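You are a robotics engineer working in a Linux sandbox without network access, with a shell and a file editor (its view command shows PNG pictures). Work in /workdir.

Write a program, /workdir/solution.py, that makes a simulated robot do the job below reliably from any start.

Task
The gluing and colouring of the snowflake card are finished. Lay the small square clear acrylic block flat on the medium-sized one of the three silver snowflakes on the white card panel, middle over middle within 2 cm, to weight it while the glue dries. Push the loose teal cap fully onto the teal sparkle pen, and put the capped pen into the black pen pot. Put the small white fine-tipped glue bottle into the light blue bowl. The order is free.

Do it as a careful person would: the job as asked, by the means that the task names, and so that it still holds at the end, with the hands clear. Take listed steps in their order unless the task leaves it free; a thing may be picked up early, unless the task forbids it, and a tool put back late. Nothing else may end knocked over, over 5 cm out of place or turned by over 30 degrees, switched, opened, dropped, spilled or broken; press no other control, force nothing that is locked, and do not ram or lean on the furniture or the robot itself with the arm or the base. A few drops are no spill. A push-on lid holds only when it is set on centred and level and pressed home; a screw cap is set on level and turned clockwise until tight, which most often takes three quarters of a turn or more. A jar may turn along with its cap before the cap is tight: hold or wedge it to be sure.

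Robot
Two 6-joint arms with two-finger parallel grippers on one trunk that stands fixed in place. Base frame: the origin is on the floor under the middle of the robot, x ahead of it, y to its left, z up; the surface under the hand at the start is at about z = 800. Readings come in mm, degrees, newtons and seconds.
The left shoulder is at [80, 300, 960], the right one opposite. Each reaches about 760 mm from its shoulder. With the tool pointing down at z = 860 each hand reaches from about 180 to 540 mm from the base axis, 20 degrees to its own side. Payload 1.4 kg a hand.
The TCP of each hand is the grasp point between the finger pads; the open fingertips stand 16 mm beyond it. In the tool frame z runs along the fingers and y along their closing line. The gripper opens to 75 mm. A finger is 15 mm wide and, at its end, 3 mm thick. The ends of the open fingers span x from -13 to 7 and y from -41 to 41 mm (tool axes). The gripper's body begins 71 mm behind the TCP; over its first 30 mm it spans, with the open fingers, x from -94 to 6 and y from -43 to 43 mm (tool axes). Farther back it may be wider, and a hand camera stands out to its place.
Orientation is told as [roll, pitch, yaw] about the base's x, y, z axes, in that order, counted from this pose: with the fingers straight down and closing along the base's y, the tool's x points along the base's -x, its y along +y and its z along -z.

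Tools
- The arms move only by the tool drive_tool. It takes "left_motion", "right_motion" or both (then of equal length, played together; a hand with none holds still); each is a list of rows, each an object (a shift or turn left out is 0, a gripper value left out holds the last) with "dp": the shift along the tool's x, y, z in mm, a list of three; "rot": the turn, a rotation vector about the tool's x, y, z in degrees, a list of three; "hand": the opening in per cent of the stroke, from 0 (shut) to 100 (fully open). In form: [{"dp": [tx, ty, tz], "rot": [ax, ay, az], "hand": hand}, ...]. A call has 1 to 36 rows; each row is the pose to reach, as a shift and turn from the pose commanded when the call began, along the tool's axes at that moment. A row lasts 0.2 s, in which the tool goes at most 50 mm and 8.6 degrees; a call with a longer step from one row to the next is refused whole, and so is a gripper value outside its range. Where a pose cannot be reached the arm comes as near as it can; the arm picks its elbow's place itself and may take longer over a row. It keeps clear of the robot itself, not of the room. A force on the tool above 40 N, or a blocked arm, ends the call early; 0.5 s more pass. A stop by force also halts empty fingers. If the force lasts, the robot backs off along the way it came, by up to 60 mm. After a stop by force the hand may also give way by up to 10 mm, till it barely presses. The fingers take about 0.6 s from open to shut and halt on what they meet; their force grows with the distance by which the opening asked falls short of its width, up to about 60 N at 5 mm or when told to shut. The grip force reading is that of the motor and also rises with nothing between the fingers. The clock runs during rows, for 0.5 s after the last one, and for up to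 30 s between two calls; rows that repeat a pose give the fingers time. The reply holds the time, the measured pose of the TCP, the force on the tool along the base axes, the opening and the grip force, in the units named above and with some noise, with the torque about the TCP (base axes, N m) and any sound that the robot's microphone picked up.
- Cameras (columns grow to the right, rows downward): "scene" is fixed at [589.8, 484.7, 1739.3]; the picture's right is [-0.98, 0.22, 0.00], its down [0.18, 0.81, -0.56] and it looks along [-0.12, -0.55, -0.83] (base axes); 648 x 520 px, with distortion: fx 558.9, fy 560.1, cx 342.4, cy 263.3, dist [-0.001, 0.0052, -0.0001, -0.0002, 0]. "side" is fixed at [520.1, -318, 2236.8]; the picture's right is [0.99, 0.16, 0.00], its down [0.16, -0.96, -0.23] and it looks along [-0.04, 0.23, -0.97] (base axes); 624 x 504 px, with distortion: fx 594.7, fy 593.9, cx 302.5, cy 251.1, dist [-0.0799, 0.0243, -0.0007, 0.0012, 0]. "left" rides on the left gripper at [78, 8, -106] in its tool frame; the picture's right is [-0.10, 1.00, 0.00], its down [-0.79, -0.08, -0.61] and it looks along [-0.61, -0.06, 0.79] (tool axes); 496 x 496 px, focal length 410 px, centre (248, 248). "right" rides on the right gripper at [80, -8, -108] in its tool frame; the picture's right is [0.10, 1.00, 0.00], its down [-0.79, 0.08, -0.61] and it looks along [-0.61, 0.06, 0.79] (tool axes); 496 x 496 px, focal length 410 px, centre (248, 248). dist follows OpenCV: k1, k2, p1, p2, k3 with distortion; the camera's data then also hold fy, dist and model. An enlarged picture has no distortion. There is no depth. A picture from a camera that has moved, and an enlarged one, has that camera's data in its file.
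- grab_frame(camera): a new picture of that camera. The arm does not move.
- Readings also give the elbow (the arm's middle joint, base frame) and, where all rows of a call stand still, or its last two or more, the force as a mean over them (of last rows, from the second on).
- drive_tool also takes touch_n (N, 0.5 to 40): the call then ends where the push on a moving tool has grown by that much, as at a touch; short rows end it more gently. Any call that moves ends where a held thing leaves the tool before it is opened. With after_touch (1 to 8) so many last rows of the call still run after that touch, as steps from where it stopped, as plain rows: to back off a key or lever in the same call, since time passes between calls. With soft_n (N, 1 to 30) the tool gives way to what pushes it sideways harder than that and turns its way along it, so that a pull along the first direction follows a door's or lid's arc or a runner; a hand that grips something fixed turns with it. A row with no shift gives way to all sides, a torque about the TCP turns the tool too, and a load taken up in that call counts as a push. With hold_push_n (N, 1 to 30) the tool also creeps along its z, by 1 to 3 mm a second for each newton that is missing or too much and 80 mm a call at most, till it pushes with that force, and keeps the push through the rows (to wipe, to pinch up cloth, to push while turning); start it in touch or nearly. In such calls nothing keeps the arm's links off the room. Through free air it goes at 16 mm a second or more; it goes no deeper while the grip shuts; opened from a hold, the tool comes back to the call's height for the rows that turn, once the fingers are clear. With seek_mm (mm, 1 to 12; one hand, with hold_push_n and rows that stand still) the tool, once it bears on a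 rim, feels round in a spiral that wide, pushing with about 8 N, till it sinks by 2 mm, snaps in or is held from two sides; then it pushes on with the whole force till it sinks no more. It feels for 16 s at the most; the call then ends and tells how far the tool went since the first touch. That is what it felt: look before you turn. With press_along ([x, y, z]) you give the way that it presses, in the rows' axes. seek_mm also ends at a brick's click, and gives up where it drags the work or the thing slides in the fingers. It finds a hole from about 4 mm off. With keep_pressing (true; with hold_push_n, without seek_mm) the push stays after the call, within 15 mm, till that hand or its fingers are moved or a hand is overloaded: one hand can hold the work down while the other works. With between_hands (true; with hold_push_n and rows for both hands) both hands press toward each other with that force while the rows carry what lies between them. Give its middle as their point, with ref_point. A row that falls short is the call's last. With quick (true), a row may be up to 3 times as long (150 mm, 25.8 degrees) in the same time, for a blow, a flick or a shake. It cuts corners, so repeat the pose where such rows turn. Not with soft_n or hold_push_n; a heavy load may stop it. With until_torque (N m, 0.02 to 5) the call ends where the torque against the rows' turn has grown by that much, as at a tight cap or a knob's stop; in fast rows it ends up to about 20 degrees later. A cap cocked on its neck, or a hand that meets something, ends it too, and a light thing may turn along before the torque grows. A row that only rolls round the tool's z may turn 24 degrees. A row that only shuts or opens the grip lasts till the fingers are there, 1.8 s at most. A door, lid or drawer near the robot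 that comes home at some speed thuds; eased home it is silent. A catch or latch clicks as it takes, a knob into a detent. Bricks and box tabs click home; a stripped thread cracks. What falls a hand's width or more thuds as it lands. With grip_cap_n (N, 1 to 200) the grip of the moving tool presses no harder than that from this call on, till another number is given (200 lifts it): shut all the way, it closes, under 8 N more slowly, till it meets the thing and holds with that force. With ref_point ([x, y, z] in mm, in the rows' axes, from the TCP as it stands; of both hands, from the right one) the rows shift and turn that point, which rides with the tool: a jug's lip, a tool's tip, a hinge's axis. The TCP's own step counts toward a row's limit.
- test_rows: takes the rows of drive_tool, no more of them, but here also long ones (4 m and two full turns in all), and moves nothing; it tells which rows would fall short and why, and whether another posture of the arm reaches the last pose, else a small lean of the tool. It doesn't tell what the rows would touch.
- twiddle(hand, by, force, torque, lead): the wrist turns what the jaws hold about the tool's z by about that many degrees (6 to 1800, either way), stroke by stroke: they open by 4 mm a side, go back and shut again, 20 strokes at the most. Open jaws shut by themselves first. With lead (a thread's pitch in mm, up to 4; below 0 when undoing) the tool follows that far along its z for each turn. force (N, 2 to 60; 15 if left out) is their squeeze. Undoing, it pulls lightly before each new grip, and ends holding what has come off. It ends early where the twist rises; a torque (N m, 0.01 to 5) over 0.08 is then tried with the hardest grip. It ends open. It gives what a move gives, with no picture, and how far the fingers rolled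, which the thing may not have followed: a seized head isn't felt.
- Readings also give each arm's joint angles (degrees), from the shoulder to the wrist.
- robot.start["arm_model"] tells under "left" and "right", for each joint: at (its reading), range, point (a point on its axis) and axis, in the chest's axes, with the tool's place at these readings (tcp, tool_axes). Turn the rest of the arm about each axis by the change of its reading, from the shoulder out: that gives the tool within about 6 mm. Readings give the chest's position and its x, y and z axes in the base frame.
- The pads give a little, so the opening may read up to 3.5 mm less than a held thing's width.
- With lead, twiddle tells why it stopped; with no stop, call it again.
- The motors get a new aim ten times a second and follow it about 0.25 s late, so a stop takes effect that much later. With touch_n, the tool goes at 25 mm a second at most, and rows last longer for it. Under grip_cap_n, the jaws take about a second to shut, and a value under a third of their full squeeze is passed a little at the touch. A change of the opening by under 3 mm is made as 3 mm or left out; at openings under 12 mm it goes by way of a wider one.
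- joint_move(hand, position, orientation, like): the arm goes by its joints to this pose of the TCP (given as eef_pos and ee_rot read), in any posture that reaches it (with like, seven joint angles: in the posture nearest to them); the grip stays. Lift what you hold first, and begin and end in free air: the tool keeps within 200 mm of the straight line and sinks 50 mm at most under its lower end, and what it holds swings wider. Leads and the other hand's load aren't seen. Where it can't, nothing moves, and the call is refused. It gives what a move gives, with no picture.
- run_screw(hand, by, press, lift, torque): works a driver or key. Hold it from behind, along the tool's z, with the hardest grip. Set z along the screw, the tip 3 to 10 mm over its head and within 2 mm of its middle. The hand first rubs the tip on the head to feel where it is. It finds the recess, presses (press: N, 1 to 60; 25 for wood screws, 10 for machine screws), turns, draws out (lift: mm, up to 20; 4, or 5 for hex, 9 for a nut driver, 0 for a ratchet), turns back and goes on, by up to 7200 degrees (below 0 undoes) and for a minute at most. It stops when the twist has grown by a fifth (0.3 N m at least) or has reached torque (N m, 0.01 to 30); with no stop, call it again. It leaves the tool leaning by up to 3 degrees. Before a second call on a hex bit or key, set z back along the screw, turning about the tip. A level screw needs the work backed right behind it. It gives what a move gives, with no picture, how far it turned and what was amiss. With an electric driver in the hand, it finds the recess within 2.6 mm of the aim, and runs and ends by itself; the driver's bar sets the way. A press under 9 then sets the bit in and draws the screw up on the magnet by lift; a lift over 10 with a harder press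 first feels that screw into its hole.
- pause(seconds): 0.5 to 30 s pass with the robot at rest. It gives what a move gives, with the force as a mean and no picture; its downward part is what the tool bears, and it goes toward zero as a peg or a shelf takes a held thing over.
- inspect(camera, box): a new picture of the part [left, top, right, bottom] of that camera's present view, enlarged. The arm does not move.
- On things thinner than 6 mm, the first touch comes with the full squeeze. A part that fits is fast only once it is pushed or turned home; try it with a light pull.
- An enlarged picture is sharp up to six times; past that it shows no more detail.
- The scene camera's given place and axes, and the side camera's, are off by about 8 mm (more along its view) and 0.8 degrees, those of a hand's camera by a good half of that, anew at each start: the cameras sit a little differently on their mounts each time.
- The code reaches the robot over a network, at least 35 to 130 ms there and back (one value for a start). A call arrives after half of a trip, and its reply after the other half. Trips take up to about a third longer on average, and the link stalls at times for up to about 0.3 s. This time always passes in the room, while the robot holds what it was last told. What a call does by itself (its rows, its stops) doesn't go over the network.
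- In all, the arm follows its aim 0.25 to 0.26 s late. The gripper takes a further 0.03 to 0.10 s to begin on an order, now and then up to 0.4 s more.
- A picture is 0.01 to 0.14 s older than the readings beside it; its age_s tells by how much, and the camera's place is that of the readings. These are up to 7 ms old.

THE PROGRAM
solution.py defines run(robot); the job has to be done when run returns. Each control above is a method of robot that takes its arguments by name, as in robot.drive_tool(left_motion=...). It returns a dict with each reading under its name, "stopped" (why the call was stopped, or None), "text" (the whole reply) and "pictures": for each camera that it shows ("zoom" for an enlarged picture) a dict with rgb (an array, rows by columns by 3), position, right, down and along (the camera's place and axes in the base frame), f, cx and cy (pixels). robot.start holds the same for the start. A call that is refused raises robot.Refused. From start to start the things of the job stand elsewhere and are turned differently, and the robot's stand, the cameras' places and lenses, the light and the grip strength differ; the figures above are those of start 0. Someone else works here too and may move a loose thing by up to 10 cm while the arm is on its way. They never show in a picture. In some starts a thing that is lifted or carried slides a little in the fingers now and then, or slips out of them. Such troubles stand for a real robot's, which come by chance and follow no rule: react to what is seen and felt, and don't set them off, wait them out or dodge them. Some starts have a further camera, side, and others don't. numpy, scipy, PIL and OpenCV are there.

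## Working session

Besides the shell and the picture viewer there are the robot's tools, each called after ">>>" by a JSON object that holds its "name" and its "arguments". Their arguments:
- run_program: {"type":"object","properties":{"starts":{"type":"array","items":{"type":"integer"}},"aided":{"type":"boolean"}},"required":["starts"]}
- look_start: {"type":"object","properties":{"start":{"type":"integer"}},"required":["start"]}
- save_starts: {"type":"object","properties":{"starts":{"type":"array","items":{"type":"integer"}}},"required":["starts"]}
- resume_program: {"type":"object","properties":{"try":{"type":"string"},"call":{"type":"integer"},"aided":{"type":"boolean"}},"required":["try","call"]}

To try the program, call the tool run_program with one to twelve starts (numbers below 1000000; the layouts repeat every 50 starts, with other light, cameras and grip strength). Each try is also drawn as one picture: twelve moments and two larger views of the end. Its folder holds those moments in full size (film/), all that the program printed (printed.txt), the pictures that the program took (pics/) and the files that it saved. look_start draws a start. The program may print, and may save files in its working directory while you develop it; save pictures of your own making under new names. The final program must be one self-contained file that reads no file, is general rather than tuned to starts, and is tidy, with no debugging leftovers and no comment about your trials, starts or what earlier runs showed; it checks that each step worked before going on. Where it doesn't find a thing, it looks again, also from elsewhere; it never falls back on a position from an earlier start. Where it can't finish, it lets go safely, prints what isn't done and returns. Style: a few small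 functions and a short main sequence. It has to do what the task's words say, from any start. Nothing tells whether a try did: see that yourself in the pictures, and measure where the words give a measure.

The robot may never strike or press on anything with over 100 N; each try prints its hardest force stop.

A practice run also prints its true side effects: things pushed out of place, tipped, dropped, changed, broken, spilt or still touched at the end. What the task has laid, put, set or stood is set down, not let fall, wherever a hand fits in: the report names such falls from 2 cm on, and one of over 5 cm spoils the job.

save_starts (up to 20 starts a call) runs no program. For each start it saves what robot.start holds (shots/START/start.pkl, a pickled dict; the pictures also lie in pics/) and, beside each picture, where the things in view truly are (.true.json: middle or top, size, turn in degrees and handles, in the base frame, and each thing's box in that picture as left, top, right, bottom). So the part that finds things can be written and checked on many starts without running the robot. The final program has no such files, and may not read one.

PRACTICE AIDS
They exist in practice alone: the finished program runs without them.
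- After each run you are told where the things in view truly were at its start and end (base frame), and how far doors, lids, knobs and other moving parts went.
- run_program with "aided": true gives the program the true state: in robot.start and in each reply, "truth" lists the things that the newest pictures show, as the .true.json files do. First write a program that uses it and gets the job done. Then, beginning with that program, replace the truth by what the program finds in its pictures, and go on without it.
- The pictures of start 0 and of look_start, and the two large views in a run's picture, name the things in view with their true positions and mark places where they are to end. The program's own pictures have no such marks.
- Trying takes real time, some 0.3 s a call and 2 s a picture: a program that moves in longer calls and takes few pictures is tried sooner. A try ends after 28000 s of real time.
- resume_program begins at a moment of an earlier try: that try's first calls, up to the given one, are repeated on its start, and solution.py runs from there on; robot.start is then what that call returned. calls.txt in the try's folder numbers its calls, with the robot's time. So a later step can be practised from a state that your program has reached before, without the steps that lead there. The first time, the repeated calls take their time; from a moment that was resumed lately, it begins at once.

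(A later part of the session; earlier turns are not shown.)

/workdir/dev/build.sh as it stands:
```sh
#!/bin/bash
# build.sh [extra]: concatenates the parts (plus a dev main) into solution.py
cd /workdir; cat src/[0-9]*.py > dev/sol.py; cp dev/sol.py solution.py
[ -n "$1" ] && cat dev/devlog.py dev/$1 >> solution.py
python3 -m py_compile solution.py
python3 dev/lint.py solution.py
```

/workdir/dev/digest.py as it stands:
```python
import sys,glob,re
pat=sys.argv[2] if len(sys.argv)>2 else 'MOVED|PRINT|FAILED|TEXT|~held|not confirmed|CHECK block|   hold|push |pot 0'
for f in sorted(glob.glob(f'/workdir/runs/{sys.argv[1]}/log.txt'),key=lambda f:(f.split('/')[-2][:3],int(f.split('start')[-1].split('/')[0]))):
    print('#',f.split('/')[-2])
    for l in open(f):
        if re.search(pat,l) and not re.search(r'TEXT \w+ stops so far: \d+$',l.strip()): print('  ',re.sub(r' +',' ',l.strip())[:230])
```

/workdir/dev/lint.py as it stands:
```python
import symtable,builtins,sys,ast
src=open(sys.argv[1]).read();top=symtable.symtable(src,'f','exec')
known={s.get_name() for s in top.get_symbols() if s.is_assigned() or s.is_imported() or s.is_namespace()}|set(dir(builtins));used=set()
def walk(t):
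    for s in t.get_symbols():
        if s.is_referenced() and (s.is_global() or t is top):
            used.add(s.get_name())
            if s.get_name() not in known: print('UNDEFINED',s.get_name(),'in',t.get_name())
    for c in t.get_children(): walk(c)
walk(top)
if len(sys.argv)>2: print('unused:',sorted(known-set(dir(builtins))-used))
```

>>> {"name": "run_program", "arguments": {"starts": [268,269,270,271,272,273], "aided": true}}

```text
start 268: the program ran to its end; ended at 463 s after 352 calls; force stops 0; side effects: none; picture: runs/083_start268/film.png
truly, at the start (base frame, mm): small acrylic block middle [452.0, 110.0, 805.0], turned -46.0 degrees; medium silver snowflake middle [627.0, 53.0, 804.0], turned -88.0 degrees; teal sparkle pen middle [395.0, 149.0, 806.0], turned -90.0 degrees; pen pot middle [394.0, 325.0, 849.0], turned 103.0 degrees; fine-tip glue bottle middle [475.0, -70.0, 812.0], turned -90.0 degrees; blue sorting bowl middle [417.0, -237.0, 821.0], turned 9.0 degrees; pencil middle [425.0, 316.0, 889.0], turned 165.0 degrees; large acrylic block middle [555.0, 325.0, 806.0], turned -82.0 degrees; pen middle [414.0, 346.0, 875.0], turned -137.0 degrees; marker pen middle [396.0, 308.0, 871.0], turned -150.0 degrees; pen middle [388.0, 353.0, 875.0], turned -75.0 degrees; pen middle [373.0, 306.0, 875.0], turned 39.0 degrees; teal pen cap middle [460.0, 180.0, 820.0], turned -90.0 degrees; pencil middle [363.0, 334.0, 889.0], turned -16.0 degrees; cream note card middle [655.0, 325.0, 800.0], turned -87.0 degrees; white background card middle [570.0, 450.0, 800.0], turned -94.0 degrees
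truly, at the end (base frame, mm): small acrylic block middle [630.0, 51.0, 809.0], turned -114.0 degrees; medium silver snowflake middle [627.0, 53.0, 804.0], turned -88.0 degrees; teal sparkle pen middle [399.0, 331.0, 873.0], turned 10.0 degrees; pen pot middle [394.0, 325.0, 849.0], turned 103.0 degrees; fine-tip glue bottle middle [417.0, -238.0, 827.0], turned -42.0 degrees; blue sorting bowl middle [417.0, -237.0, 821.0], turned 9.0 degrees; teal pen cap middle [399.0, 331.0, 929.0], turned -170.0 degrees; pencil middle [363.0, 334.0, 889.0], turned -16.0 degrees; pen middle [373.0, 306.0, 875.0], turned 39.0 degrees; pen middle [388.0, 353.0, 875.0], turned -75.0 degrees; pencil middle [425.0, 316.0, 889.0], turned 165.0 degrees; pen middle [414.0, 346.0, 875.0], turned -137.0 degrees; marker pen middle [396.0, 308.0, 871.0], turned -150.0 degrees; glue nozzle middle [442.0, -209.0, 839.0], turned -42.0 degrees; large acrylic block middle [555.0, 325.0, 806.0], turned -82.0 degrees; silver sparkle pen middle [564.0, -318.0, 806.0], turned 95.0 degrees

start 269: the program ran to its end; ended at 542 s after 403 calls; force stops 0; side effects: none; picture: runs/083_start269/film.png
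truly, at the start (base frame, mm): small acrylic block middle [452.0, -12.0, 805.0], turned 69.0 degrees; medium silver snowflake middle [627.0, 3.0, 804.0], turned -88.0 degrees; teal sparkle pen middle [395.0, 99.0, 806.0], turned -90.0 degrees; pen pot middle [380.0, 329.0, 849.0], turned -158.0 degrees; fine-tip glue bottle middle [475.0, -120.0, 812.0], turned -90.0 degrees; blue sorting bowl middle [433.0, -360.0, 821.0], turned -144.0 degrees; large acrylic block middle [555.0, 275.0, 806.0], turned -82.0 degrees; pen middle [402.0, 311.0, 875.0], turned 138.0 degrees; marker pen middle [396.0, 333.0, 871.0], turned -51.0 degrees; pencil middle [376.0, 297.0, 889.0], turned 83.0 degrees; pencil middle [384.0, 361.0, 889.0], turned -96.0 degrees; white background card middle [570.0, 400.0, 800.0], turned -94.0 degrees; pen middle [354.0, 319.0, 875.0], turned 24.0 degrees; pen middle [357.0, 346.0, 875.0], turned -38.0 degrees; cream note card middle [655.0, 275.0, 800.0], turned -87.0 degrees; teal pen cap middle [460.0, 130.0, 820.0], turned -90.0 degrees
truly, at the end (base frame, mm): small acrylic block middle [624.0, 4.0, 809.0], turned 153.0 degrees; medium silver snowflake middle [627.0, 3.0, 804.0], turned -88.0 degrees; teal sparkle pen middle [378.0, 323.0, 873.0], turned -11.0 degrees; pen pot middle [380.0, 329.0, 849.0], turned -158.0 degrees; fine-tip glue bottle middle [435.0, -359.0, 828.0], turned -60.0 degrees; blue sorting bowl middle [433.0, -360.0, 821.0], turned -144.0 degrees; teal pen cap middle [378.0, 323.0, 929.0], turned -42.0 degrees; pencil middle [376.0, 297.0, 889.0], turned 83.0 degrees; pencil middle [384.0, 361.0, 889.0], turned -96.0 degrees; pen middle [354.0, 319.0, 875.0], turned 24.0 degrees; pen middle [357.0, 346.0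, 875.0], turned -38.0 degrees; pen middle [402.0, 311.0, 875.0], turned 138.0 degrees; marker pen middle [396.0, 333.0, 871.0], turned -51.0 degrees; glue nozzle middle [468.0, -340.0, 840.0], turned -60.0 degrees; silver sparkle pen middle [564.0, -368.0, 806.0], turned 95.0 degrees; large acrylic block middle [555.0, 275.0, 806.0], turned -82.0 degrees

start 270: the program ran to its end; ended at 1148 s after 546 calls; force stops 0; side effects: pen teal is still touched; pen teal was dropped, not set down; picture: runs/083_start270/film.png
truly, at the start (base frame, mm): small acrylic block middle [475.0, 83.0, 805.0], turned 99.0 degrees; medium silver snowflake middle [677.0, 103.0, 804.0], turned -88.0 degrees; teal sparkle pen middle [445.0, 199.0, 806.0], turned -90.0 degrees; pen pot middle [485.0, 388.0, 849.0], turned 61.0 degrees; fine-tip glue bottle middle [525.0, -20.0, 812.0], turned -90.0 degrees; blue sorting bowl middle [504.0, -270.0, 821.0], turned 77.0 degrees; pen middle [457.0, 388.0, 875.0], turned -3.0 degrees; marker pen middle [475.0, 375.0, 871.0], turned 168.0 degrees; pencil middle [502.0, 361.0, 889.0], turned 123.0 degrees; pencil middle [468.0, 415.0, 889.0], turned -58.0 degrees; pen middle [514.0, 390.0, 875.0], turned -179.0 degrees; teal pen cap middle [510.0, 230.0, 820.0], turned -90.0 degrees; pen middle [499.0, 412.0, 875.0], turned -117.0 degrees; silver sparkle pen middle [614.0, -268.0, 806.0], turned 95.0 degrees; large acrylic block middle [605.0, 375.0, 806.0], turned -82.0 degrees; silver pen cap middle [619.0, -324.0, 806.0], turned 95.0 degrees
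truly, at the end (base frame, mm): small acrylic block middle [684.0, 102.0, 809.0], turned 162.0 degrees; medium silver snowflake middle [677.0, 103.0, 804.0], turned -88.0 degrees; teal sparkle pen middle [132.0, -136.0, 97.0], turned -143.0 degrees; pen pot middle [485.0, 388.0, 849.0], turned 61.0 degrees; fine-tip glue bottle middle [504.0, -271.0, 827.0], turned -91.0 degrees; blue sorting bowl middle [504.0, -270.0, 821.0], turned 77.0 degrees; pen middle [457.0, 388.0, 875.0], turned -3.0 degrees; pencil middle [468.0, 415.0, 889.0], turned -58.0 degrees; pencil middle [502.0, 361.0, 889.0], turned 123.0 degrees; marker pen middle [475.0, 375.0, 871.0], turned 168.0 degrees; pen middle [499.0, 412.0, 875.0], turned -117.0 degrees; pen middle [514.0, 390.0, 875.0], turned -179.0 degrees; glue nozzle middle [542.0, -272.0, 839.0], turned -91.0 degrees; large acrylic block middle [605.0, 375.0, 806.0], turned -82.0 degrees; medium snowflake die middle [595.0, -425.0, 800.0], turned -90.0 degrees; silver pen cap middle [619.0, -324.0, 806.0], turned 95.0 degrees

start 271: the program ran to its end; ended at 631 s after 463 calls; force stops 0; side effects: none; picture: runs/083_start271/film.png
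truly, at the start (base frame, mm): small acrylic block middle [387.0, -25.0, 805.0], turned 49.0 degrees; medium silver snowflake middle [627.0, 3.0, 804.0], turned -88.0 degrees; teal sparkle pen middle [395.0, 99.0, 806.0], turned -90.0 degrees; pen pot middle [399.0, 345.0, 849.0], turned -41.0 degrees; fine-tip glue bottle middle [475.0, -120.0, 812.0], turned -90.0 degrees; blue sorting bowl middle [362.0, -256.0, 821.0], turned 175.0 degrees; pen middle [420.0, 326.0, 875.0], turned 141.0 degrees; pencil middle [429.0, 356.0, 889.0], turned -160.0 degrees; large acrylic block middle [555.0, 275.0, 806.0], turned -82.0 degrees; pen middle [395.0, 317.0, 875.0], turned 79.0 degrees; pen middle [405.0, 373.0, 875.0], turned -105.0 degrees; marker pen middle [388.0, 358.0, 871.0], turned 66.0 degrees; pencil middle [369.0, 334.0, 889.0], turned 21.0 degrees; white background card middle [570.0, 400.0, 800.0], turned -94.0 degrees; cream note card middle [655.0, 275.0, 800.0], turned -87.0 degrees; teal pen cap middle [460.0, 130.0, 820.0], turned -90.0 degrees
truly, at the end (base frame, mm): small acrylic block middle [626.0, 2.0, 809.0], turned 62.0 degrees; medium silver snowflake middle [627.0, 3.0, 804.0], turned -88.0 degrees; teal sparkle pen middle [407.0, 341.0, 873.0], turned -8.0 degrees; pen pot middle [399.0, 345.0, 849.0], turned -41.0 degrees; fine-tip glue bottle middle [361.0, -256.0, 827.0], turned -22.0 degrees; blue sorting bowl middle [362.0, -256.0, 821.0], turned 175.0 degrees; teal pen cap middle [407.0, 341.0, 929.0], turned 5.0 degrees; pencil middle [369.0, 334.0, 889.0], turned 21.0 degrees; pen middle [395.0, 317.0, 875.0], turned 79.0 degrees; pencil middle [429.0, 356.0, 889.0], turned -160.0 degrees; pen middle [405.0, 373.0, 875.0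], turned -105.0 degrees; marker pen middle [388.0, 358.0, 871.0], turned 66.0 degrees; pen middle [420.0, 326.0, 875.0], turned 141.0 degrees; glue nozzle middle [375.0, -220.0, 839.0], turned -22.0 degrees; silver sparkle pen middle [564.0, -368.0, 806.0], turned 95.0 degrees; large acrylic block middle [555.0, 275.0, 806.0], turned -82.0 degrees

start 272: the program ran to its end; ended at 474 s after 336 calls; force stops 0; side effects: none; picture: runs/083_start272/film.png
truly, at the start (base frame, mm): small acrylic block middle [399.0, 65.0, 805.0], turned -174.0 degrees; medium silver snowflake middle [627.0, 103.0, 804.0], turned -88.0 degrees; teal sparkle pen middle [395.0, 199.0, 806.0], turned -90.0 degrees; pen pot middle [435.0, 481.0, 849.0], turned 177.0 degrees; fine-tip glue bottle middle [475.0, -20.0, 812.0], turned -90.0 degrees; blue sorting bowl middle [367.0, -212.0, 821.0], turned -24.0 degrees; teal pen cap middle [460.0, 230.0, 820.0], turned -90.0 degrees; pencil middle [418.0, 454.0, 889.0], turned 58.0 degrees; pen middle [447.0, 455.0, 875.0], turned 113.0 degrees; pen middle [407.0, 484.0, 875.0], turned -1.0 degrees; marker pen middle [451.0, 478.0, 871.0], turned -77.0 degrees; silver sparkle pen middle [564.0, -268.0, 806.0], turned 95.0 degrees; silver pen cap middle [569.0, -324.0, 806.0], turned 95.0 degrees; large acrylic block middle [555.0, 375.0, 806.0], turned -82.0 degrees; medium snowflake die middle [545.0, -425.0, 800.0], turned -90.0 degrees; pen middle [421.0, 506.0, 875.0], turned -63.0 degrees
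truly, at the end (base frame, mm): small acrylic block middle [631.0, 101.0, 809.0], turned 161.0 degrees; medium silver snowflake middle [627.0, 103.0, 804.0], turned -88.0 degrees; teal sparkle pen middle [430.0, 485.0, 873.0], turned -13.0 degrees; pen pot middle [435.0, 481.0, 849.0], turned 177.0 degrees; fine-tip glue bottle middle [366.0, -212.0, 827.0], turned -12.0 degrees; blue sorting bowl middle [367.0, -212.0, 821.0], turned -24.0 degrees; teal pen cap middle [430.0, 485.0, 929.0], turned -37.0 degrees; pencil middle [418.0, 454.0, 889.0], turned 58.0 degrees; pen middle [407.0, 484.0, 875.0], turned -1.0 degrees; pen middle [447.0, 455.0, 875.0], turned 113.0 degrees; pen middle [421.0, 506.0, 875.0], turned -63.0 degrees; marker pen middle [451.0, 478.0, 871.0], turned -77.0 degrees; pencil middle [452.0, 508.0, 889.0], turned -121.0 degrees; glue nozzle middle [374.0, -175.0, 839.0], turned -12.0 degrees; large acrylic block middle [555.0, 375.0, 806.0], turned -82.0 degrees; medium snowflake die middle [545.0, -425.0, 800.0], turned -90.0 degrees

start 273: the program ran to its end; ended at 1187 s after 532 calls; force stops 0; side effects: pen teal on the floor; picture: runs/083_start273/film.png
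truly, at the start (base frame, mm): small acrylic block middle [496.0, 95.0, 805.0], turned 100.0 degrees; medium silver snowflake middle [677.0, 53.0, 804.0], turned -88.0 degrees; teal sparkle pen middle [445.0, 149.0, 806.0], turned -90.0 degrees; pen pot middle [477.0, 382.0, 849.0], turned 26.0 degrees; fine-tip glue bottle middle [525.0, -70.0, 812.0], turned -90.0 degrees; blue sorting bowl middle [377.0, -157.0, 821.0], turned -167.0 degrees; marker pen middle [461.0, 377.0, 871.0], turned 132.0 degrees; pencil middle [475.0, 350.0, 889.0], turned 88.0 degrees; pen middle [454.0, 399.0, 875.0], turned -38.0 degrees; pen middle [501.0, 367.0, 875.0], turned 146.0 degrees; pencil middle [479.0, 414.0, 889.0], turned -93.0 degrees; pen middle [503.0, 393.0, 875.0], turned -152.0 degrees; silver sparkle pen middle [614.0, -318.0, 806.0], turned 95.0 degrees; teal pen cap middle [510.0, 180.0, 820.0], turned -90.0 degrees; silver pen cap middle [619.0, -374.0, 806.0], turned 95.0 degrees; gold sparkle pen middle [651.0, -322.0, 806.0], turned 98.0 degrees
truly, at the end (base frame, mm): small acrylic block middle [682.0, 51.0, 809.0], turned 68.0 degrees; medium silver snowflake middle [677.0, 53.0, 804.0], turned -88.0 degrees; teal sparkle pen middle [717.0, 140.0, 6.0], turned 96.0 degrees; pen pot middle [477.0, 382.0, 849.0], turned 26.0 degrees; fine-tip glue bottle middle [379.0, -157.0, 827.0], turned -10.0 degrees; blue sorting bowl middle [377.0, -157.0, 821.0], turned -167.0 degrees; pencil middle [475.0, 350.0, 889.0], turned 88.0 degrees; pen middle [454.0, 399.0, 875.0], turned -38.0 degrees; marker pen middle [461.0, 377.0, 871.0], turned 132.0 degrees; pencil middle [479.0, 414.0, 889.0], turned -93.0 degrees; pen middle [501.0, 367.0, 875.0], turned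 146.0 degrees; pen middle [503.0, 393.0, 875.0], turned -152.0 degrees; glue nozzle middle [385.0, -120.0, 839.0], turned -10.0 degrees; large acrylic block middle [605.0, 325.0, 806.0], turned -82.0 degrees; silver sparkle pen middle [614.0, -318.0, 806.0], turned 95.0 degrees; teal pen cap middle [401.0, -25.0, 806.0], turned 178.0 degrees
```

```bash
cd /workdir; python3 dev/digest.py '083*' 'MOVED|PRINT|CRASH|TEXT|CHECK block|push ' | grep -v "joint 4 at its end"
```

```text
# 083_start268
   PRINT mode A
   push 10.0 15.0 True False
   push 15.0 -14.0 False True
   297s PRINT Setback: the cap does not snap on.
   push 10.0 15.0 True False
   CHECK block 0.48 seen [ 2.8 -1.8 5. ] true [ 3. -2. 5.]
   463s PRINT Done.
# 083_start269
   PRINT mode A
   push 10.0 15.0 True False
   push 15.0 -14.0 False True
   319s PRINT Setback: the cap does not snap on.
   push 10.0 15.0 True False
   474s PRINT Setback: the block had slid in the fingers.
   CHECK block 0.25 seen [-2.1 0.1 5. ] true [-3. 1. 5.]
   542s PRINT Done.
# 083_start270
   PRINT mode B
   push 5.0 10.0 True False
   push 5.0 -14.0 False True
   TEXT right heard: thud
   TEXT right heard: thud, thud
   340s PRINT Setback: the pen has dropped out of its cap.
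   538s PRINT Setback: the pen is not to be seen.
   714s PRINT Setback: the pen is not to be seen.
   896s PRINT Setback: the pen is not to be seen.
   1074s PRINT Setback: the pen is not to be seen.
   CHECK block 0.52 seen [ 6.1 -1. 5. ] true [ 7. -1. 5.]
   1148s PRINT Not done: the pen is not capped and in the pot.
# 083_start271
   PRINT mode B
   push 10.0 15.0 True False
   push 5.0 -14.0 False True
   TEXT right heard: thud
   349s PRINT Setback: the pen has dropped out of its cap.
   ~MOVED teal pen cap [362. 37. 807.] -> [314. -12. 806.] yaw -134.0 tilt 90 between 385s and 397s
   push 10.0 15.0 True False
   CHECK block 0.57 seen [ 0. -0.8 5. ] true [-1. -1. 5.]
   631s PRINT Done.
# 083_start272
   PRINT mode A
   push 10.0 15.0 True False
   push 15.0 -14.0 False True
   304s PRINT Setback: the cap does not snap on.
   push 10.0 15.0 True False
   CHECK block 0.57 seen [ 3.7 -1.1 5. ] true [ 4. -2. 5.]
   473s PRINT Done.
# 083_start273
   PRINT mode B
   push 10.0 15.0 True False
   push 5.0 -14.0 False True
   TEXT right heard: thud, thud
   TEXT right heard: thud, thud, thud
   361s PRINT Setback: the pen has dropped out of its cap.
   564s PRINT Setback: the pen is not to be seen.
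   745s PRINT Setback: the pen is not to be seen.
   930s PRINT Setback: the pen is not to be seen.
   1113s PRINT Setback: the pen is not to be seen.
   CHECK block 0.43 seen [ 4.5 -1.5 5. ] true [ 5. -2. 5.]
   1187s PRINT Not done: the pen is not capped and in the pot.
```

```bash
cd /workdir && dev/build.sh m_ns.py
```

```text
(no output)
```

>>> {"name": "run_program", "arguments": {"starts": [274,275,276,277,278,279,280,281,282,283,284,285], "aided": true}}

```text
start 274: the program ran to its end; ended at 451 s after 306 calls; force stops 0; side effects: none; picture: runs/084_start274/film.png
truly, at the start (base frame, mm): small acrylic block middle [506.0, -18.0, 805.0], turned -15.0 degrees; medium silver snowflake middle [727.0, 3.0, 804.0], turned -88.0 degrees; teal sparkle pen middle [495.0, 99.0, 806.0], turned -90.0 degrees; pen pot middle [434.0, 319.0, 849.0], turned 38.0 degrees; fine-tip glue bottle middle [575.0, -120.0, 812.0], turned -90.0 degrees; blue sorting bowl middle [435.0, -293.0, 821.0], turned -178.0 degrees; pen middle [408.0, 330.0, 875.0], turned -26.0 degrees; marker pen middle [420.0, 310.0, 871.0], turned 145.0 degrees; pencil middle [429.0, 351.0, 889.0], turned -81.0 degrees; pencil middle [439.0, 288.0, 889.0], turned 100.0 degrees; pen middle [457.0, 336.0, 875.0], turned -140.0 degrees; pen middle [461.0, 310.0, 875.0], turned 158.0 degrees; silver sparkle pen middle [664.0, -368.0, 806.0], turned 95.0 degrees; glue nozzle middle [615.0, -120.0, 812.0], turned -90.0 degrees; silver pen cap middle [669.0, -424.0, 806.0], turned 95.0 degrees; teal pen cap middle [560.0, 130.0, 820.0], turned -90.0 degrees
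truly, at the end (base frame, mm): small acrylic block middle [720.0, 3.0, 809.0], turned -24.0 degrees; medium silver snowflake middle [727.0, 2.0, 804.0], turned -88.0 degrees; teal sparkle pen middle [439.0, 321.0, 873.0], turned 20.0 degrees; pen pot middle [434.0, 319.0, 849.0], turned 38.0 degrees; fine-tip glue bottle middle [436.0, -293.0, 827.0], turned -61.0 degrees; blue sorting bowl middle [435.0, -293.0, 821.0], turned -178.0 degrees; teal pen cap middle [439.0, 321.0, 929.0], turned -39.0 degrees; pencil middle [429.0, 351.0, 889.0], turned -81.0 degrees; pen middle [408.0, 330.0, 875.0], turned -26.0 degrees; pencil middle [439.0, 288.0, 889.0], turned 100.0 degrees; marker pen middle [420.0, 310.0, 871.0], turned 145.0 degrees; pen middle [457.0, 336.0, 875.0], turned -140.0 degrees; pen middle [461.0, 310.0, 875.0], turned 158.0 degrees; glue nozzle middle [469.0, -275.0, 839.0], turned -61.0 degrees

start 275: the program ran to its end; ended at 444 s after 297 calls; force stops 0; side effects: none; picture: runs/084_start275/film.png
truly, at the start (base frame, mm): small acrylic block middle [558.0, -5.0, 805.0], turned 165.0 degrees; medium silver snowflake middle [727.0, 53.0, 804.0], turned -88.0 degrees; teal sparkle pen middle [495.0, 149.0, 806.0], turned -90.0 degrees; pen pot middle [545.0, 379.0, 849.0], turned 73.0 degrees; fine-tip glue bottle middle [575.0, -70.0, 812.0], turned -90.0 degrees; blue sorting bowl middle [483.0, -210.0, 821.0], turned 47.0 degrees; pen middle [517.0, 373.0, 875.0], turned 9.0 degrees; marker pen middle [538.0, 364.0, 871.0], turned 180.0 degrees; pencil middle [523.0, 402.0, 889.0], turned -46.0 degrees; pencil middle [567.0, 356.0, 889.0], turned 135.0 degrees; pen middle [554.0, 406.0, 875.0], turned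 -105.0 degrees; pen middle [573.0, 387.0, 875.0], turned -167.0 degrees; teal pen cap middle [560.0, 180.0, 820.0], turned -90.0 degrees; large acrylic block middle [655.0, 325.0, 806.0], turned -82.0 degrees; silver sparkle pen middle [664.0, -318.0, 806.0], turned 95.0 degrees; silver pen cap middle [669.0, -374.0, 806.0], turned 95.0 degrees
truly, at the end (base frame, mm): small acrylic block middle [720.0, 55.0, 809.0], turned 161.0 degrees; medium silver snowflake middle [727.0, 53.0, 804.0], turned -88.0 degrees; teal sparkle pen middle [545.0, 382.0, 873.0], turned 20.0 degrees; pen pot middle [545.0, 379.0, 849.0], turned 73.0 degrees; fine-tip glue bottle middle [483.0, -211.0, 827.0], turned -90.0 degrees; blue sorting bowl middle [483.0, -210.0, 821.0], turned 47.0 degrees; teal pen cap middle [545.0, 382.0, 929.0], turned -21.0 degrees; pencil middle [523.0, 402.0, 889.0], turned -46.0 degrees; pen middle [517.0, 373.0, 875.0], turned 9.0 degrees; marker pen middle [538.0, 364.0, 871.0], turned 180.0 degrees; pencil middle [567.0, 356.0, 889.0], turned 135.0 degrees; pen middle [554.0, 406.0, 875.0], turned -105.0 degrees; pen middle [573.0, 387.0, 875.0], turned -167.0 degrees; glue nozzle middle [521.0, -211.0, 839.0], turned -90.0 degrees

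start 276: the program ran to its end; ended at 430 s after 290 calls; force stops 0; side effects: none; picture: runs/084_start276/film.png
truly, at the start (base frame, mm): small acrylic block middle [553.0, -57.0, 805.0], turned 41.0 degrees; medium silver snowflake middle [727.0, 3.0, 804.0], turned -88.0 degrees; teal sparkle pen middle [495.0, 99.0, 806.0], turned -90.0 degrees; pen pot middle [450.0, 349.0, 849.0], turned -19.0 degrees; fine-tip glue bottle middle [575.0, -120.0, 812.0], turned -90.0 degrees; blue sorting bowl middle [409.0, -240.0, 821.0], turned 96.0 degrees; pencil middle [426.0, 328.0, 889.0], turned 43.0 degrees; marker pen middle [435.0, 357.0, 871.0], turned 87.0 degrees; pen middle [456.0, 321.0, 875.0], turned 101.0 degrees; pen middle [446.0, 377.0, 875.0], turned -83.0 degrees; pen middle [476.0, 339.0, 875.0], turned 163.0 degrees; pencil middle [474.0, 370.0, 889.0], turned -138.0 degrees; silver sparkle pen middle [664.0, -368.0, 806.0], turned 95.0 degrees; glue nozzle middle [615.0, -120.0, 812.0], turned -90.0 degrees; silver pen cap middle [669.0, -424.0, 806.0], turned 95.0 degrees; teal pen cap middle [560.0, 130.0, 820.0], turned -90.0 degrees
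truly, at the end (base frame, mm): small acrylic block middle [722.0, 4.0, 809.0], turned 65.0 degrees; medium silver snowflake middle [727.0, 3.0, 804.0], turned -88.0 degrees; teal sparkle pen middle [456.0, 346.0, 873.0], turned -42.0 degrees; pen pot middle [450.0, 349.0, 849.0], turned -19.0 degrees; fine-tip glue bottle middle [409.0, -241.0, 827.0], turned -41.0 degrees; blue sorting bowl middle [409.0, -240.0, 821.0], turned 96.0 degrees; teal pen cap middle [456.0, 346.0, 929.0], turned -77.0 degrees; pencil middle [426.0, 328.0, 889.0], turned 43.0 degrees; pen middle [446.0, 377.0, 875.0], turned -83.0 degrees; marker pen middle [435.0, 357.0, 871.0], turned 87.0 degrees; pen middle [456.0, 321.0, 875.0], turned 101.0 degrees; pencil middle [474.0, 370.0, 889.0], turned -138.0 degrees; pen middle [476.0, 339.0, 875.0], turned 163.0 degrees; glue nozzle middle [434.0, -213.0, 839.0], turned -41.0 degrees

start 277: the program ran to its end; ended at 503 s after 344 calls; force stops 0; side effects: none; picture: runs/084_start277/film.png
truly, at the start (base frame, mm): small acrylic block middle [526.0, -43.0, 805.0], turned -57.0 degrees; medium silver snowflake middle [677.0, 3.0, 804.0], turned -88.0 degrees; teal sparkle pen middle [445.0, 99.0, 806.0], turned -90.0 degrees; pen pot middle [473.0, 250.0, 849.0], turned 161.0 degrees; fine-tip glue bottle middle [525.0, -120.0, 812.0], turned -90.0 degrees; blue sorting bowl middle [455.0, -279.0, 821.0], turned 68.0 degrees; pen middle [447.0, 260.0, 875.0], turned -17.0 degrees; pencil middle [449.0, 229.0, 889.0], turned 42.0 degrees; pen middle [466.0, 278.0, 875.0], turned -79.0 degrees; pen middle [478.0, 222.0, 875.0], turned 97.0 degrees; marker pen middle [488.0, 243.0, 871.0], turned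 -92.0 degrees; pencil middle [497.0, 271.0, 889.0], turned -137.0 degrees; silver sparkle pen middle [614.0, -368.0, 806.0], turned 95.0 degrees; glue nozzle middle [565.0, -120.0, 812.0], turned -90.0 degrees; silver pen cap middle [619.0, -424.0, 806.0], turned 95.0 degrees; red stopper pin middle [648.0, -245.0, 802.0], turned -165.0 degrees
truly, at the end (base frame, mm): small acrylic block middle [680.0, 4.0, 809.0], turned -26.0 degrees; medium silver snowflake middle [677.0, 3.0, 804.0], turned -88.0 degrees; teal sparkle pen middle [473.0, 247.0, 873.0], turned -26.0 degrees; pen pot middle [473.0, 250.0, 849.0], turned 161.0 degrees; fine-tip glue bottle middle [456.0, -280.0, 828.0], turned -90.0 degrees; blue sorting bowl middle [455.0, -279.0, 821.0], turned 68.0 degrees; teal pen cap middle [473.0, 247.0, 929.0], turned -132.0 degrees; pen middle [447.0, 260.0, 875.0], turned -17.0 degrees; pencil middle [449.0, 229.0, 889.0], turned 42.0 degrees; pen middle [466.0, 278.0, 874.0], turned -79.0 degrees; pencil middle [497.0, 271.0, 889.0], turned -137.0 degrees; pen middle [478.0, 222.0, 875.0], turned 97.0 degrees; marker pen middle [489.0, 242.0, 871.0], turned -92.0 degrees; glue nozzle middle [494.0, -280.0, 840.0], turned -90.0 degrees; silver sparkle pen middle [614.0, -368.0, 806.0], turned 95.0 degrees; large acrylic block middle [605.0, 275.0, 806.0], turned -82.0 degrees

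start 278: the program ran to its end; ended at 416 s after 283 calls; force stops 0; side effects: none; picture: runs/084_start278/film.png
truly, at the start (base frame, mm): small acrylic block middle [544.0, 129.0, 805.0], turned -174.0 degrees; medium silver snowflake middle [727.0, 103.0, 804.0], turned -88.0 degrees; teal sparkle pen middle [495.0, 199.0, 806.0], turned -90.0 degrees; pen pot middle [442.0, 415.0, 849.0], turned 162.0 degrees; fine-tip glue bottle middle [575.0, -20.0, 812.0], turned -90.0 degrees; blue sorting bowl middle [485.0, -275.0, 821.0], turned 14.0 degrees; pencil middle [418.0, 393.0, 889.0], turned 43.0 degrees; pen middle [447.0, 387.0, 875.0], turned 98.0 degrees; marker pen middle [457.0, 408.0, 871.0], turned -92.0 degrees; pen middle [416.0, 425.0, 875.0], turned -16.0 degrees; pen middle [435.0, 443.0, 875.0], turned -78.0 degrees; pencil middle [465.0, 437.0, 889.0], turned -136.0 degrees; teal pen cap middle [560.0, 230.0, 820.0], turned -90.0 degrees; silver sparkle pen middle [664.0, -268.0, 806.0], turned 95.0 degrees; large acrylic block middle [655.0, 375.0, 806.0], turned -82.0 degrees; silver pen cap middle [669.0, -324.0, 806.0], turned 95.0 degrees
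truly, at the end (base frame, mm): small acrylic block middle [726.0, 101.0, 809.0], turned 164.0 degrees; medium silver snowflake middle [727.0, 103.0, 804.0], turned -88.0 degrees; teal sparkle pen middle [443.0, 416.0, 873.0], turned -32.0 degrees; pen pot middle [442.0, 415.0, 849.0], turned 162.0 degrees; fine-tip glue bottle middle [487.0, -274.0, 828.0], turned -65.0 degrees; blue sorting bowl middle [485.0, -275.0, 821.0], turned 14.0 degrees; teal pen cap middle [443.0, 416.0, 929.0], turned -103.0 degrees; pencil middle [418.0, 393.0, 889.0], turned 43.0 degrees; pen middle [416.0, 425.0, 875.0], turned -16.0 degrees; pen middle [447.0, 387.0, 875.0], turned 98.0 degrees; pen middle [435.0, 443.0, 875.0], turned -78.0 degrees; pencil middle [465.0, 437.0, 889.0], turned -136.0 degrees; marker pen middle [457.0, 408.0, 871.0], turned -92.0 degrees; glue nozzle middle [520.0, -255.0, 840.0], turned -65.0 degrees

start 279: the program ran to its end; ended at 447 s after 283 calls; force stops 0; side effects: none; picture: runs/084_start279/film.png
truly, at the start (base frame, mm): small acrylic block middle [521.0, -43.0, 805.0], turned -5.0 degrees; medium silver snowflake middle [727.0, 3.0, 804.0], turned -88.0 degrees; teal sparkle pen middle [495.0, 99.0, 806.0], turned -90.0 degrees; pen pot middle [446.0, 286.0, 849.0], turned 162.0 degrees; fine-tip glue bottle middle [575.0, -120.0, 812.0], turned -90.0 degrees; blue sorting bowl middle [443.0, -253.0, 821.0], turned -157.0 degrees; pen middle [420.0, 296.0, 875.0], turned -16.0 degrees; pencil middle [422.0, 265.0, 889.0], turned 43.0 degrees; pen middle [439.0, 314.0, 875.0], turned -78.0 degrees; pen middle [451.0, 258.0, 875.0], turned 98.0 degrees; marker pen middle [461.0, 279.0, 871.0],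 turned -92.0 degrees; pencil middle [470.0, 308.0, 889.0], turned -136.0 degrees; silver sparkle pen middle [664.0, -368.0, 806.0], turned 95.0 degrees; glue nozzle middle [615.0, -120.0, 812.0], turned -90.0 degrees; silver pen cap middle [669.0, -424.0, 806.0], turned 95.0 degrees; teal pen cap middle [560.0, 130.0, 820.0], turned -90.0 degrees
truly, at the end (base frame, mm): small acrylic block middle [726.0, 1.0, 809.0], turned 65.0 degrees; medium silver snowflake middle [727.0, 3.0, 804.0], turned -88.0 degrees; teal sparkle pen middle [443.0, 286.0, 873.0], turned -101.0 degrees; pen pot middle [446.0, 286.0, 849.0], turned 162.0 degrees; fine-tip glue bottle middle [446.0, -250.0, 828.0], turned -51.0 degrees; blue sorting bowl middle [443.0, -253.0, 821.0], turned -157.0 degrees; teal pen cap middle [443.0, 286.0, 929.0], turned -115.0 degrees; pencil middle [422.0, 265.0, 889.0], turned 43.0 degrees; pen middle [420.0, 296.0, 875.0], turned -16.0 degrees; pen middle [439.0, 314.0, 875.0], turned -78.0 degrees; pencil middle [470.0, 308.0, 889.0], turned -136.0 degrees; pen middle [451.0, 258.0, 875.0], turned 98.0 degrees; marker pen middle [461.0, 279.0, 871.0], turned -92.0 degrees; glue nozzle middle [475.0, -226.0, 841.0], turned -51.0 degrees

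start 280: the program ran to its end; ended at 463 s after 318 calls; force stops 0; side effects: none; picture: runs/084_start280/film.png
truly, at the start (base frame, mm): small acrylic block middle [442.0, -58.0, 805.0], turned 5.0 degrees; medium silver snowflake middle [677.0, -47.0, 804.0], turned -88.0 degrees; teal sparkle pen middle [445.0, 49.0, 806.0], turned -90.0 degrees; pen pot middle [398.0, 298.0, 849.0], turned -87.0 degrees; fine-tip glue bottle middle [525.0, -170.0, 812.0], turned -90.0 degrees; blue sorting bowl middle [450.0, -348.0, 821.0], turned 49.0 degrees; pencil middle [427.0, 284.0, 889.0], turned 154.0 degrees; pen middle [422.0, 313.0, 875.0], turned -151.0 degrees; marker pen middle [399.0, 315.0, 871.0], turned 20.0 degrees; pen middle [399.0, 270.0, 875.0], turned 95.0 degrees; pen middle [375.0, 281.0, 875.0], turned 33.0 degrees; pencil middle [369.0, 312.0, 889.0], turned -25.0 degrees; large acrylic block middle [605.0, 225.0, 806.0], turned -82.0 degrees; white background card middle [620.0, 350.0, 800.0], turned -94.0 degrees; glue nozzle middle [565.0, -170.0, 812.0], turned -90.0 degrees; teal pen cap middle [510.0, 80.0, 820.0], turned -90.0 degrees
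truly, at the end (base frame, mm): small acrylic block middle [680.0, -45.0, 809.0], turned 22.0 degrees; medium silver snowflake middle [677.0, -47.0, 804.0], turned -88.0 degrees; teal sparkle pen middle [403.0, 288.0, 873.0], turned -14.0 degrees; pen pot middle [398.0, 298.0, 849.0], turned -87.0 degrees; fine-tip glue bottle middle [449.0, -349.0, 827.0], turned -90.0 degrees; blue sorting bowl middle [450.0, -348.0, 821.0], turned 49.0 degrees; pencil middle [427.0, 284.0, 889.0], turned 154.0 degrees; teal pen cap middle [403.0, 288.0, 929.0], turned -3.0 degrees; pen middle [399.0, 269.0, 875.0], turned 101.0 degrees; large acrylic block middle [605.0, 225.0, 806.0], turned -82.0 degrees; small silver snowflake middle [719.0, -17.0, 804.0], turned -67.0 degrees; pen middle [375.0, 281.0, 874.0], turned 33.0 degrees; pen middle [422.0, 313.0, 875.0], turned -151.0 degrees; white card panel middle [718.0, -55.0, 804.0], turned -129.0 degrees; grid paper pad middle [724.0, -61.0, 802.0], turned -90.0 degrees; marker pen middle [399.0, 315.0, 871.0], turned 20.0 degrees

start 281: the program ran to its end; ended at 395 s after 283 calls; force stops 0; side effects: none; picture: runs/084_start281/film.png
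truly, at the start (base frame, mm): small acrylic block middle [400.0, 87.0, 805.0], turned -86.0 degrees; medium silver snowflake middle [677.0, 103.0, 804.0], turned -88.0 degrees; teal sparkle pen middle [445.0, 199.0, 806.0], turned -90.0 degrees; pen pot middle [443.0, 497.0, 849.0], turned -86.0 degrees; fine-tip glue bottle middle [525.0, -20.0, 812.0], turned -90.0 degrees; blue sorting bowl middle [468.0, -171.0, 821.0], turned -76.0 degrees; teal pen cap middle [510.0, 230.0, 820.0], turned -90.0 degrees; pen middle [444.0, 469.0, 875.0], turned 96.0 degrees; pen middle [420.0, 480.0, 875.0], turned 34.0 degrees; pencil middle [472.0, 483.0, 889.0], turned 155.0 degrees; pencil middle [414.0, 510.0, 889.0], turned -24.0 degrees; marker pen middle [444.0, 514.0, 871.0], turned 21.0 degrees; pen middle [467.0, 512.0, 875.0], turned -150.0 degrees; silver sparkle pen middle [614.0, -268.0, 806.0], turned 95.0 degrees; large acrylic block middle [605.0, 375.0, 806.0], turned -82.0 degrees; silver pen cap middle [619.0, -324.0, 806.0], turned 95.0 degrees
truly, at the end (base frame, mm): small acrylic block middle [678.0, 102.0, 809.0], turned -108.0 degrees; medium silver snowflake middle [677.0, 103.0, 804.0], turned -88.0 degrees; teal sparkle pen middle [447.0, 493.0, 873.0], turned 11.0 degrees; pen pot middle [443.0, 497.0, 849.0], turned -86.0 degrees; fine-tip glue bottle middle [468.0, -173.0, 827.0], turned -90.0 degrees; blue sorting bowl middle [468.0, -171.0, 821.0], turned -76.0 degrees; teal pen cap middle [447.0, 493.0, 929.0], turned 23.0 degrees; pen middle [420.0, 480.0, 875.0], turned 34.0 degrees; pencil middle [414.0, 510.0, 889.0], turned -24.0 degrees; pen middle [444.0, 469.0, 875.0], turned 96.0 degrees; pencil middle [472.0, 483.0, 889.0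], turned 155.0 degrees; marker pen middle [444.0, 514.0, 871.0], turned 21.0 degrees; pen middle [467.0, 512.0, 875.0], turned -150.0 degrees; glue nozzle middle [506.0, -173.0, 839.0], turned -90.0 degrees; large acrylic block middle [605.0, 375.0, 806.0], turned -82.0 degrees; medium snowflake die middle [595.0, -425.0, 800.0], turned -90.0 degrees

start 282: the program ran to its end; ended at 470 s after 312 calls; force stops 0; side effects: none; picture: runs/084_start282/film.png
truly, at the start (base frame, mm): small acrylic block middle [468.0, -52.0, 805.0], turned 95.0 degrees; medium silver snowflake middle [727.0, 3.0, 804.0], turned -88.0 degrees; teal sparkle pen middle [495.0, 99.0, 806.0], turned -90.0 degrees; pen pot middle [508.0, 311.0, 849.0], turned -89.0 degrees; fine-tip glue bottle middle [575.0, -120.0, 812.0], turned -90.0 degrees; blue sorting bowl middle [473.0, -324.0, 821.0], turned 3.0 degrees; pencil middle [480.0, 326.0, 889.0], turned -27.0 degrees; pen middle [484.0, 295.0, 875.0], turned 31.0 degrees; pen middle [508.0, 283.0, 875.0], turned 93.0 degrees; marker pen middle [510.0, 328.0, 871.0], turned 18.0 degrees; pen middle [532.0, 325.0, 875.0], turned -153.0 degrees; pencil middle [536.0, 296.0, 889.0], turned 152.0 degrees; silver sparkle pen middle [664.0, -368.0, 806.0], turned 95.0 degrees; glue nozzle middle [615.0, -120.0, 812.0], turned -90.0 degrees; silver pen cap middle [669.0, -424.0, 806.0], turned 95.0 degrees; teal pen cap middle [560.0, 130.0, 820.0], turned -90.0 degrees
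truly, at the end (base frame, mm): small acrylic block middle [722.0, 4.0, 809.0], turned 66.0 degrees; medium silver snowflake middle [727.0, 3.0, 804.0], turned -88.0 degrees; teal sparkle pen middle [512.0, 300.0, 873.0], turned 3.0 degrees; pen pot middle [508.0, 311.0, 849.0], turned -89.0 degrees; fine-tip glue bottle middle [474.0, -325.0, 828.0], turned -90.0 degrees; blue sorting bowl middle [473.0, -324.0, 821.0], turned 3.0 degrees; small silver snowflake middle [769.0, 33.0, 804.0], turned -67.0 degrees; white card panel middle [768.0, -5.0, 804.0], turned -129.0 degrees; grid paper pad middle [774.0, -11.0, 802.0], turned -90.0 degrees; large silver snowflake middle [784.0, -34.0, 804.0], turned -33.0 degrees; large acrylic block middle [655.0, 275.0, 806.0], turned -82.0 degrees; pen middle [508.0, 283.0, 875.0], turned 96.0 degrees; pencil middle [536.0, 296.0, 889.0], turned 152.0 degrees; teal pen cap middle [512.0, 300.0, 929.0], turned -49.0 degrees; cream note card middle [755.0, 275.0, 800.0], turned -87.0 degrees; pen middle [484.0, 295.0, 874.0], turned 31.0 degrees

start 283: the program ran to its end; ended at 601 s after 390 calls; force stops 0; side effects: none; picture: runs/084_start283/film.png
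truly, at the start (base frame, mm): small acrylic block middle [584.0, -53.0, 805.0], turned -15.0 degrees; medium silver snowflake middle [727.0, 3.0, 804.0], turned -88.0 degrees; teal sparkle pen middle [495.0, 99.0, 806.0], turned -90.0 degrees; pen pot middle [520.0, 251.0, 849.0], turned 130.0 degrees; fine-tip glue bottle middle [575.0, -120.0, 812.0], turned -90.0 degrees; blue sorting bowl middle [541.0, -339.0, 821.0], turned 139.0 degrees; pencil middle [489.0, 245.0, 889.0], turned 11.0 degrees; pen middle [502.0, 273.0, 875.0], turned -48.0 degrees; pen middle [510.0, 225.0, 875.0], turned 66.0 degrees; pen middle [528.0, 278.0, 875.0], turned -110.0 degrees; marker pen middle [529.0, 237.0, 871.0], turned -123.0 degrees; pencil middle [551.0, 257.0, 889.0], turned -168.0 degrees; silver sparkle pen middle [664.0, -368.0, 806.0], turned 95.0 degrees; glue nozzle middle [615.0, -120.0, 812.0], turned -90.0 degrees; teal pen cap middle [560.0, 130.0, 820.0], turned -90.0 degrees; silver pen cap middle [669.0, -424.0, 806.0], turned 95.0 degrees
truly, at the end (base frame, mm): small acrylic block middle [720.0, 4.0, 809.0], turned -24.0 degrees; medium silver snowflake middle [727.0, 3.0, 804.0], turned -88.0 degrees; teal sparkle pen middle [519.0, 253.0, 873.0], turned -25.0 degrees; pen pot middle [520.0, 251.0, 849.0], turned 130.0 degrees; fine-tip glue bottle middle [540.0, -338.0, 827.0], turned -90.0 degrees; blue sorting bowl middle [541.0, -339.0, 821.0], turned 139.0 degrees; teal pen cap middle [519.0, 253.0, 929.0], turned -149.0 degrees; pencil middle [489.0, 245.0, 889.0], turned 11.0 degrees; pen middle [502.0, 273.0, 875.0], turned -48.0 degrees; pen middle [510.0, 225.0, 875.0], turned 66.0 degrees; pen middle [528.0, 278.0, 875.0], turned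 -110.0 degrees; pencil middle [551.0, 257.0, 889.0], turned -168.0 degrees; marker pen middle [529.0, 237.0, 871.0], turned -123.0 degrees; glue nozzle middle [578.0, -338.0, 839.0], turned -90.0 degrees

start 284: the program ran to its end; ended at 494 s after 361 calls; force stops 0; side effects: none; picture: runs/084_start284/film.png
truly, at the start (base frame, mm): small acrylic block middle [469.0, -6.0, 805.0], turned -131.0 degrees; medium silver snowflake middle [627.0, 53.0, 804.0], turned -88.0 degrees; teal sparkle pen middle [395.0, 149.0, 806.0], turned -90.0 degrees; pen pot middle [393.0, 289.0, 849.0], turned 154.0 degrees; fine-tip glue bottle middle [475.0, -70.0, 812.0], turned -90.0 degrees; blue sorting bowl middle [441.0, -226.0, 821.0], turned -95.0 degrees; pencil middle [419.0, 307.0, 889.0], turned -144.0 degrees; large acrylic block middle [555.0, 325.0, 806.0], turned -82.0 degrees; marker pen middle [407.0, 280.0, 871.0], turned -99.0 degrees; pen middle [390.0, 318.0, 875.0], turned -86.0 degrees; pen middle [394.0, 261.0, 875.0], turned 90.0 degrees; pen middle [368.0, 302.0, 875.0], turned -24.0 degrees; teal pen cap middle [460.0, 180.0, 820.0], turned -90.0 degrees; pencil middle [367.0, 271.0, 889.0], turned 35.0 degrees; cream note card middle [655.0, 325.0, 800.0], turned -87.0 degrees; white background card middle [570.0, 450.0, 800.0], turned -94.0 degrees
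truly, at the end (base frame, mm): small acrylic block middle [632.0, 52.0, 809.0], turned -114.0 degrees; medium silver snowflake middle [627.0, 52.0, 804.0], turned -88.0 degrees; teal sparkle pen middle [394.0, 286.0, 873.0], turned -51.0 degrees; pen pot middle [393.0, 289.0, 849.0], turned 154.0 degrees; fine-tip glue bottle middle [440.0, -227.0, 827.0], turned -51.0 degrees; blue sorting bowl middle [441.0, -226.0, 821.0], turned -95.0 degrees; teal pen cap middle [394.0, 286.0, 929.0], turned -172.0 degrees; pencil middle [367.0, 271.0, 889.0], turned 35.0 degrees; pen middle [368.0, 302.0, 875.0], turned -24.0 degrees; pen middle [390.0, 318.0, 874.0], turned -86.0 degrees; pencil middle [419.0, 307.0, 889.0], turned -144.0 degrees; pen middle [394.0, 261.0, 875.0], turned 90.0 degrees; marker pen middle [415.0, 276.0, 872.0], turned 160.0 degrees; glue nozzle middle [470.0, -203.0, 839.0], turned -51.0 degrees; large acrylic block middle [555.0, 325.0, 806.0], turned -82.0 degrees; silver sparkle pen middle [564.0, -318.0, 806.0], turned 95.0 degrees

start 285: the program ran to its end; ended at 466 s after 321 calls; force stops 0; side effects: none; picture: runs/084_start285/film.png
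truly, at the start (base frame, mm): small acrylic block middle [475.0, 0.0, 805.0], turned 60.0 degrees; medium silver snowflake middle [727.0, 53.0, 804.0], turned -88.0 degrees; teal sparkle pen middle [495.0, 149.0, 806.0], turned -90.0 degrees; pen pot middle [493.0, 300.0, 849.0], turned -169.0 degrees; fine-tip glue bottle middle [575.0, -70.0, 812.0], turned -90.0 degrees; blue sorting bowl middle [516.0, -286.0, 821.0], turned -44.0 degrees; pen middle [465.0, 296.0, 875.0], turned 13.0 degrees; pen middle [473.0, 321.0, 875.0], turned -49.0 degrees; pencil middle [483.0, 270.0, 889.0], turned 72.0 degrees; pencil middle [503.0, 330.0, 889.0], turned -107.0 degrees; marker pen middle [510.0, 301.0, 871.0], turned -63.0 degrees; pen middle [511.0, 278.0, 875.0], turned 127.0 degrees; silver sparkle pen middle [664.0, -318.0, 806.0], turned 95.0 degrees; teal pen cap middle [560.0, 180.0, 820.0], turned -90.0 degrees; silver pen cap middle [669.0, -374.0, 806.0], turned 95.0 degrees; gold sparkle pen middle [701.0, -322.0, 806.0], turned 98.0 degrees
truly, at the end (base frame, mm): small acrylic block middle [727.0, 51.0, 809.0], turned 70.0 degrees; medium silver snowflake middle [727.0, 53.0, 804.0], turned -88.0 degrees; teal sparkle pen middle [491.0, 293.0, 873.0], turned 10.0 degrees; pen pot middle [493.0, 300.0, 849.0], turned -169.0 degrees; fine-tip glue bottle middle [519.0, -286.0, 828.0], turned -90.0 degrees; blue sorting bowl middle [516.0, -286.0, 821.0], turned -44.0 degrees; teal pen cap middle [491.0, 293.0, 929.0], turned -119.0 degrees; pen middle [465.0, 296.0, 875.0], turned 13.0 degrees; pen middle [473.0, 321.0, 875.0], turned -49.0 degrees; pencil middle [483.0, 270.0, 889.0], turned 72.0 degrees; pencil middle [503.0, 330.0, 889.0],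 turned -107.0 degrees; pen middle [511.0, 278.0, 875.0], turned 127.0 degrees; marker pen middle [510.0, 301.0, 871.0], turned -62.0 degrees; glue nozzle middle [557.0, -287.0, 840.0], turned -90.0 degrees
```

```bash
cd /workdir; python3 dev/digest.py '084*' 'MOVED|PRINT|CRASH|TEXT|CHECK low' | grep -v "joint 4 at its end"; grep -n "pot \|potmiss\|hold pen" runs/084_start284/log.txt | cut -c1-220 | tail -12
```

```text
# 084_start274
   CHECK low 9.8 true (9.0, 9)
   451s PRINT Done.
# 084_start275
   CHECK low 15.6 true (17.0, 10)
   444s PRINT Done.
# 084_start276
   CHECK low 12.0 true (12.0, 9)
   430s PRINT Done.
# 084_start277
   253s PRINT Setback: the pen had to be moved first.
   CHECK low 7.2 true (7.0, 3)
   503s PRINT Done.
# 084_start278
   CHECK low 8.9 true (7.0, 3)
   416s PRINT Done.
# 084_start279
   CHECK low 7.2 true (6.0, 6)
   447s PRINT Done.
# 084_start280
   CHECK low 8.9 true (8.0, 0)
   462s PRINT Done.
# 084_start281
   CHECK low 9.3 true (10.0, 0)
   395s PRINT Done.
# 084_start282
   CHECK low 6.1 true (6.0, 6)
   470s PRINT Done.
# 084_start283
   326s PRINT Setback: the pen had to be moved first.
   CHECK low 7.0 true (7.0, 8)
   600s PRINT Done.
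# 084_start284
   247s PRINT Setback: the pen had to be moved first.
   ~MOVED marker pen [407. 280. 871.] -> [416. 277. 872.] yaw 162.0 tilt 88 between 422s and 431s
   CHECK low 6.1 true (4.0, 1)
   494s PRINT Done.
# 084_start285
   CHECK low 7.5 true (8.0, 9)
   466s PRINT Done.
17:  pen pot 0.6 [ 0.5 -1. ] 0
64:   hold pen [0.3, 0.64] [3.2 1.1 5.8 0.  0.  0.2]
65:   hold pen [0.3, 0.64] [-0.9  0.4 -0.6  0.   0.1  0.2]
66:  pot 5 est butt [ -8.3   7.  135. ] true butt [ -2.8   0.8 140.6] mid [ -4.   2. 210.]
68:  pot 13 est butt [-3.3  1.5 10.5] true butt [ 2.2 -4.2 16.6] mid [ 1. -3. 86.]
69:  potmiss 1/-1 2/1 0/1 1/-1 1/-1 1/-1 0/1 1/1 1/-0 1/2 2/-1 1/2
72:== put_pen_in_pot 438s [-18. -32. 106.  62.  77. -10.] [-18. -33. 109.  61.  78. -12.]
```

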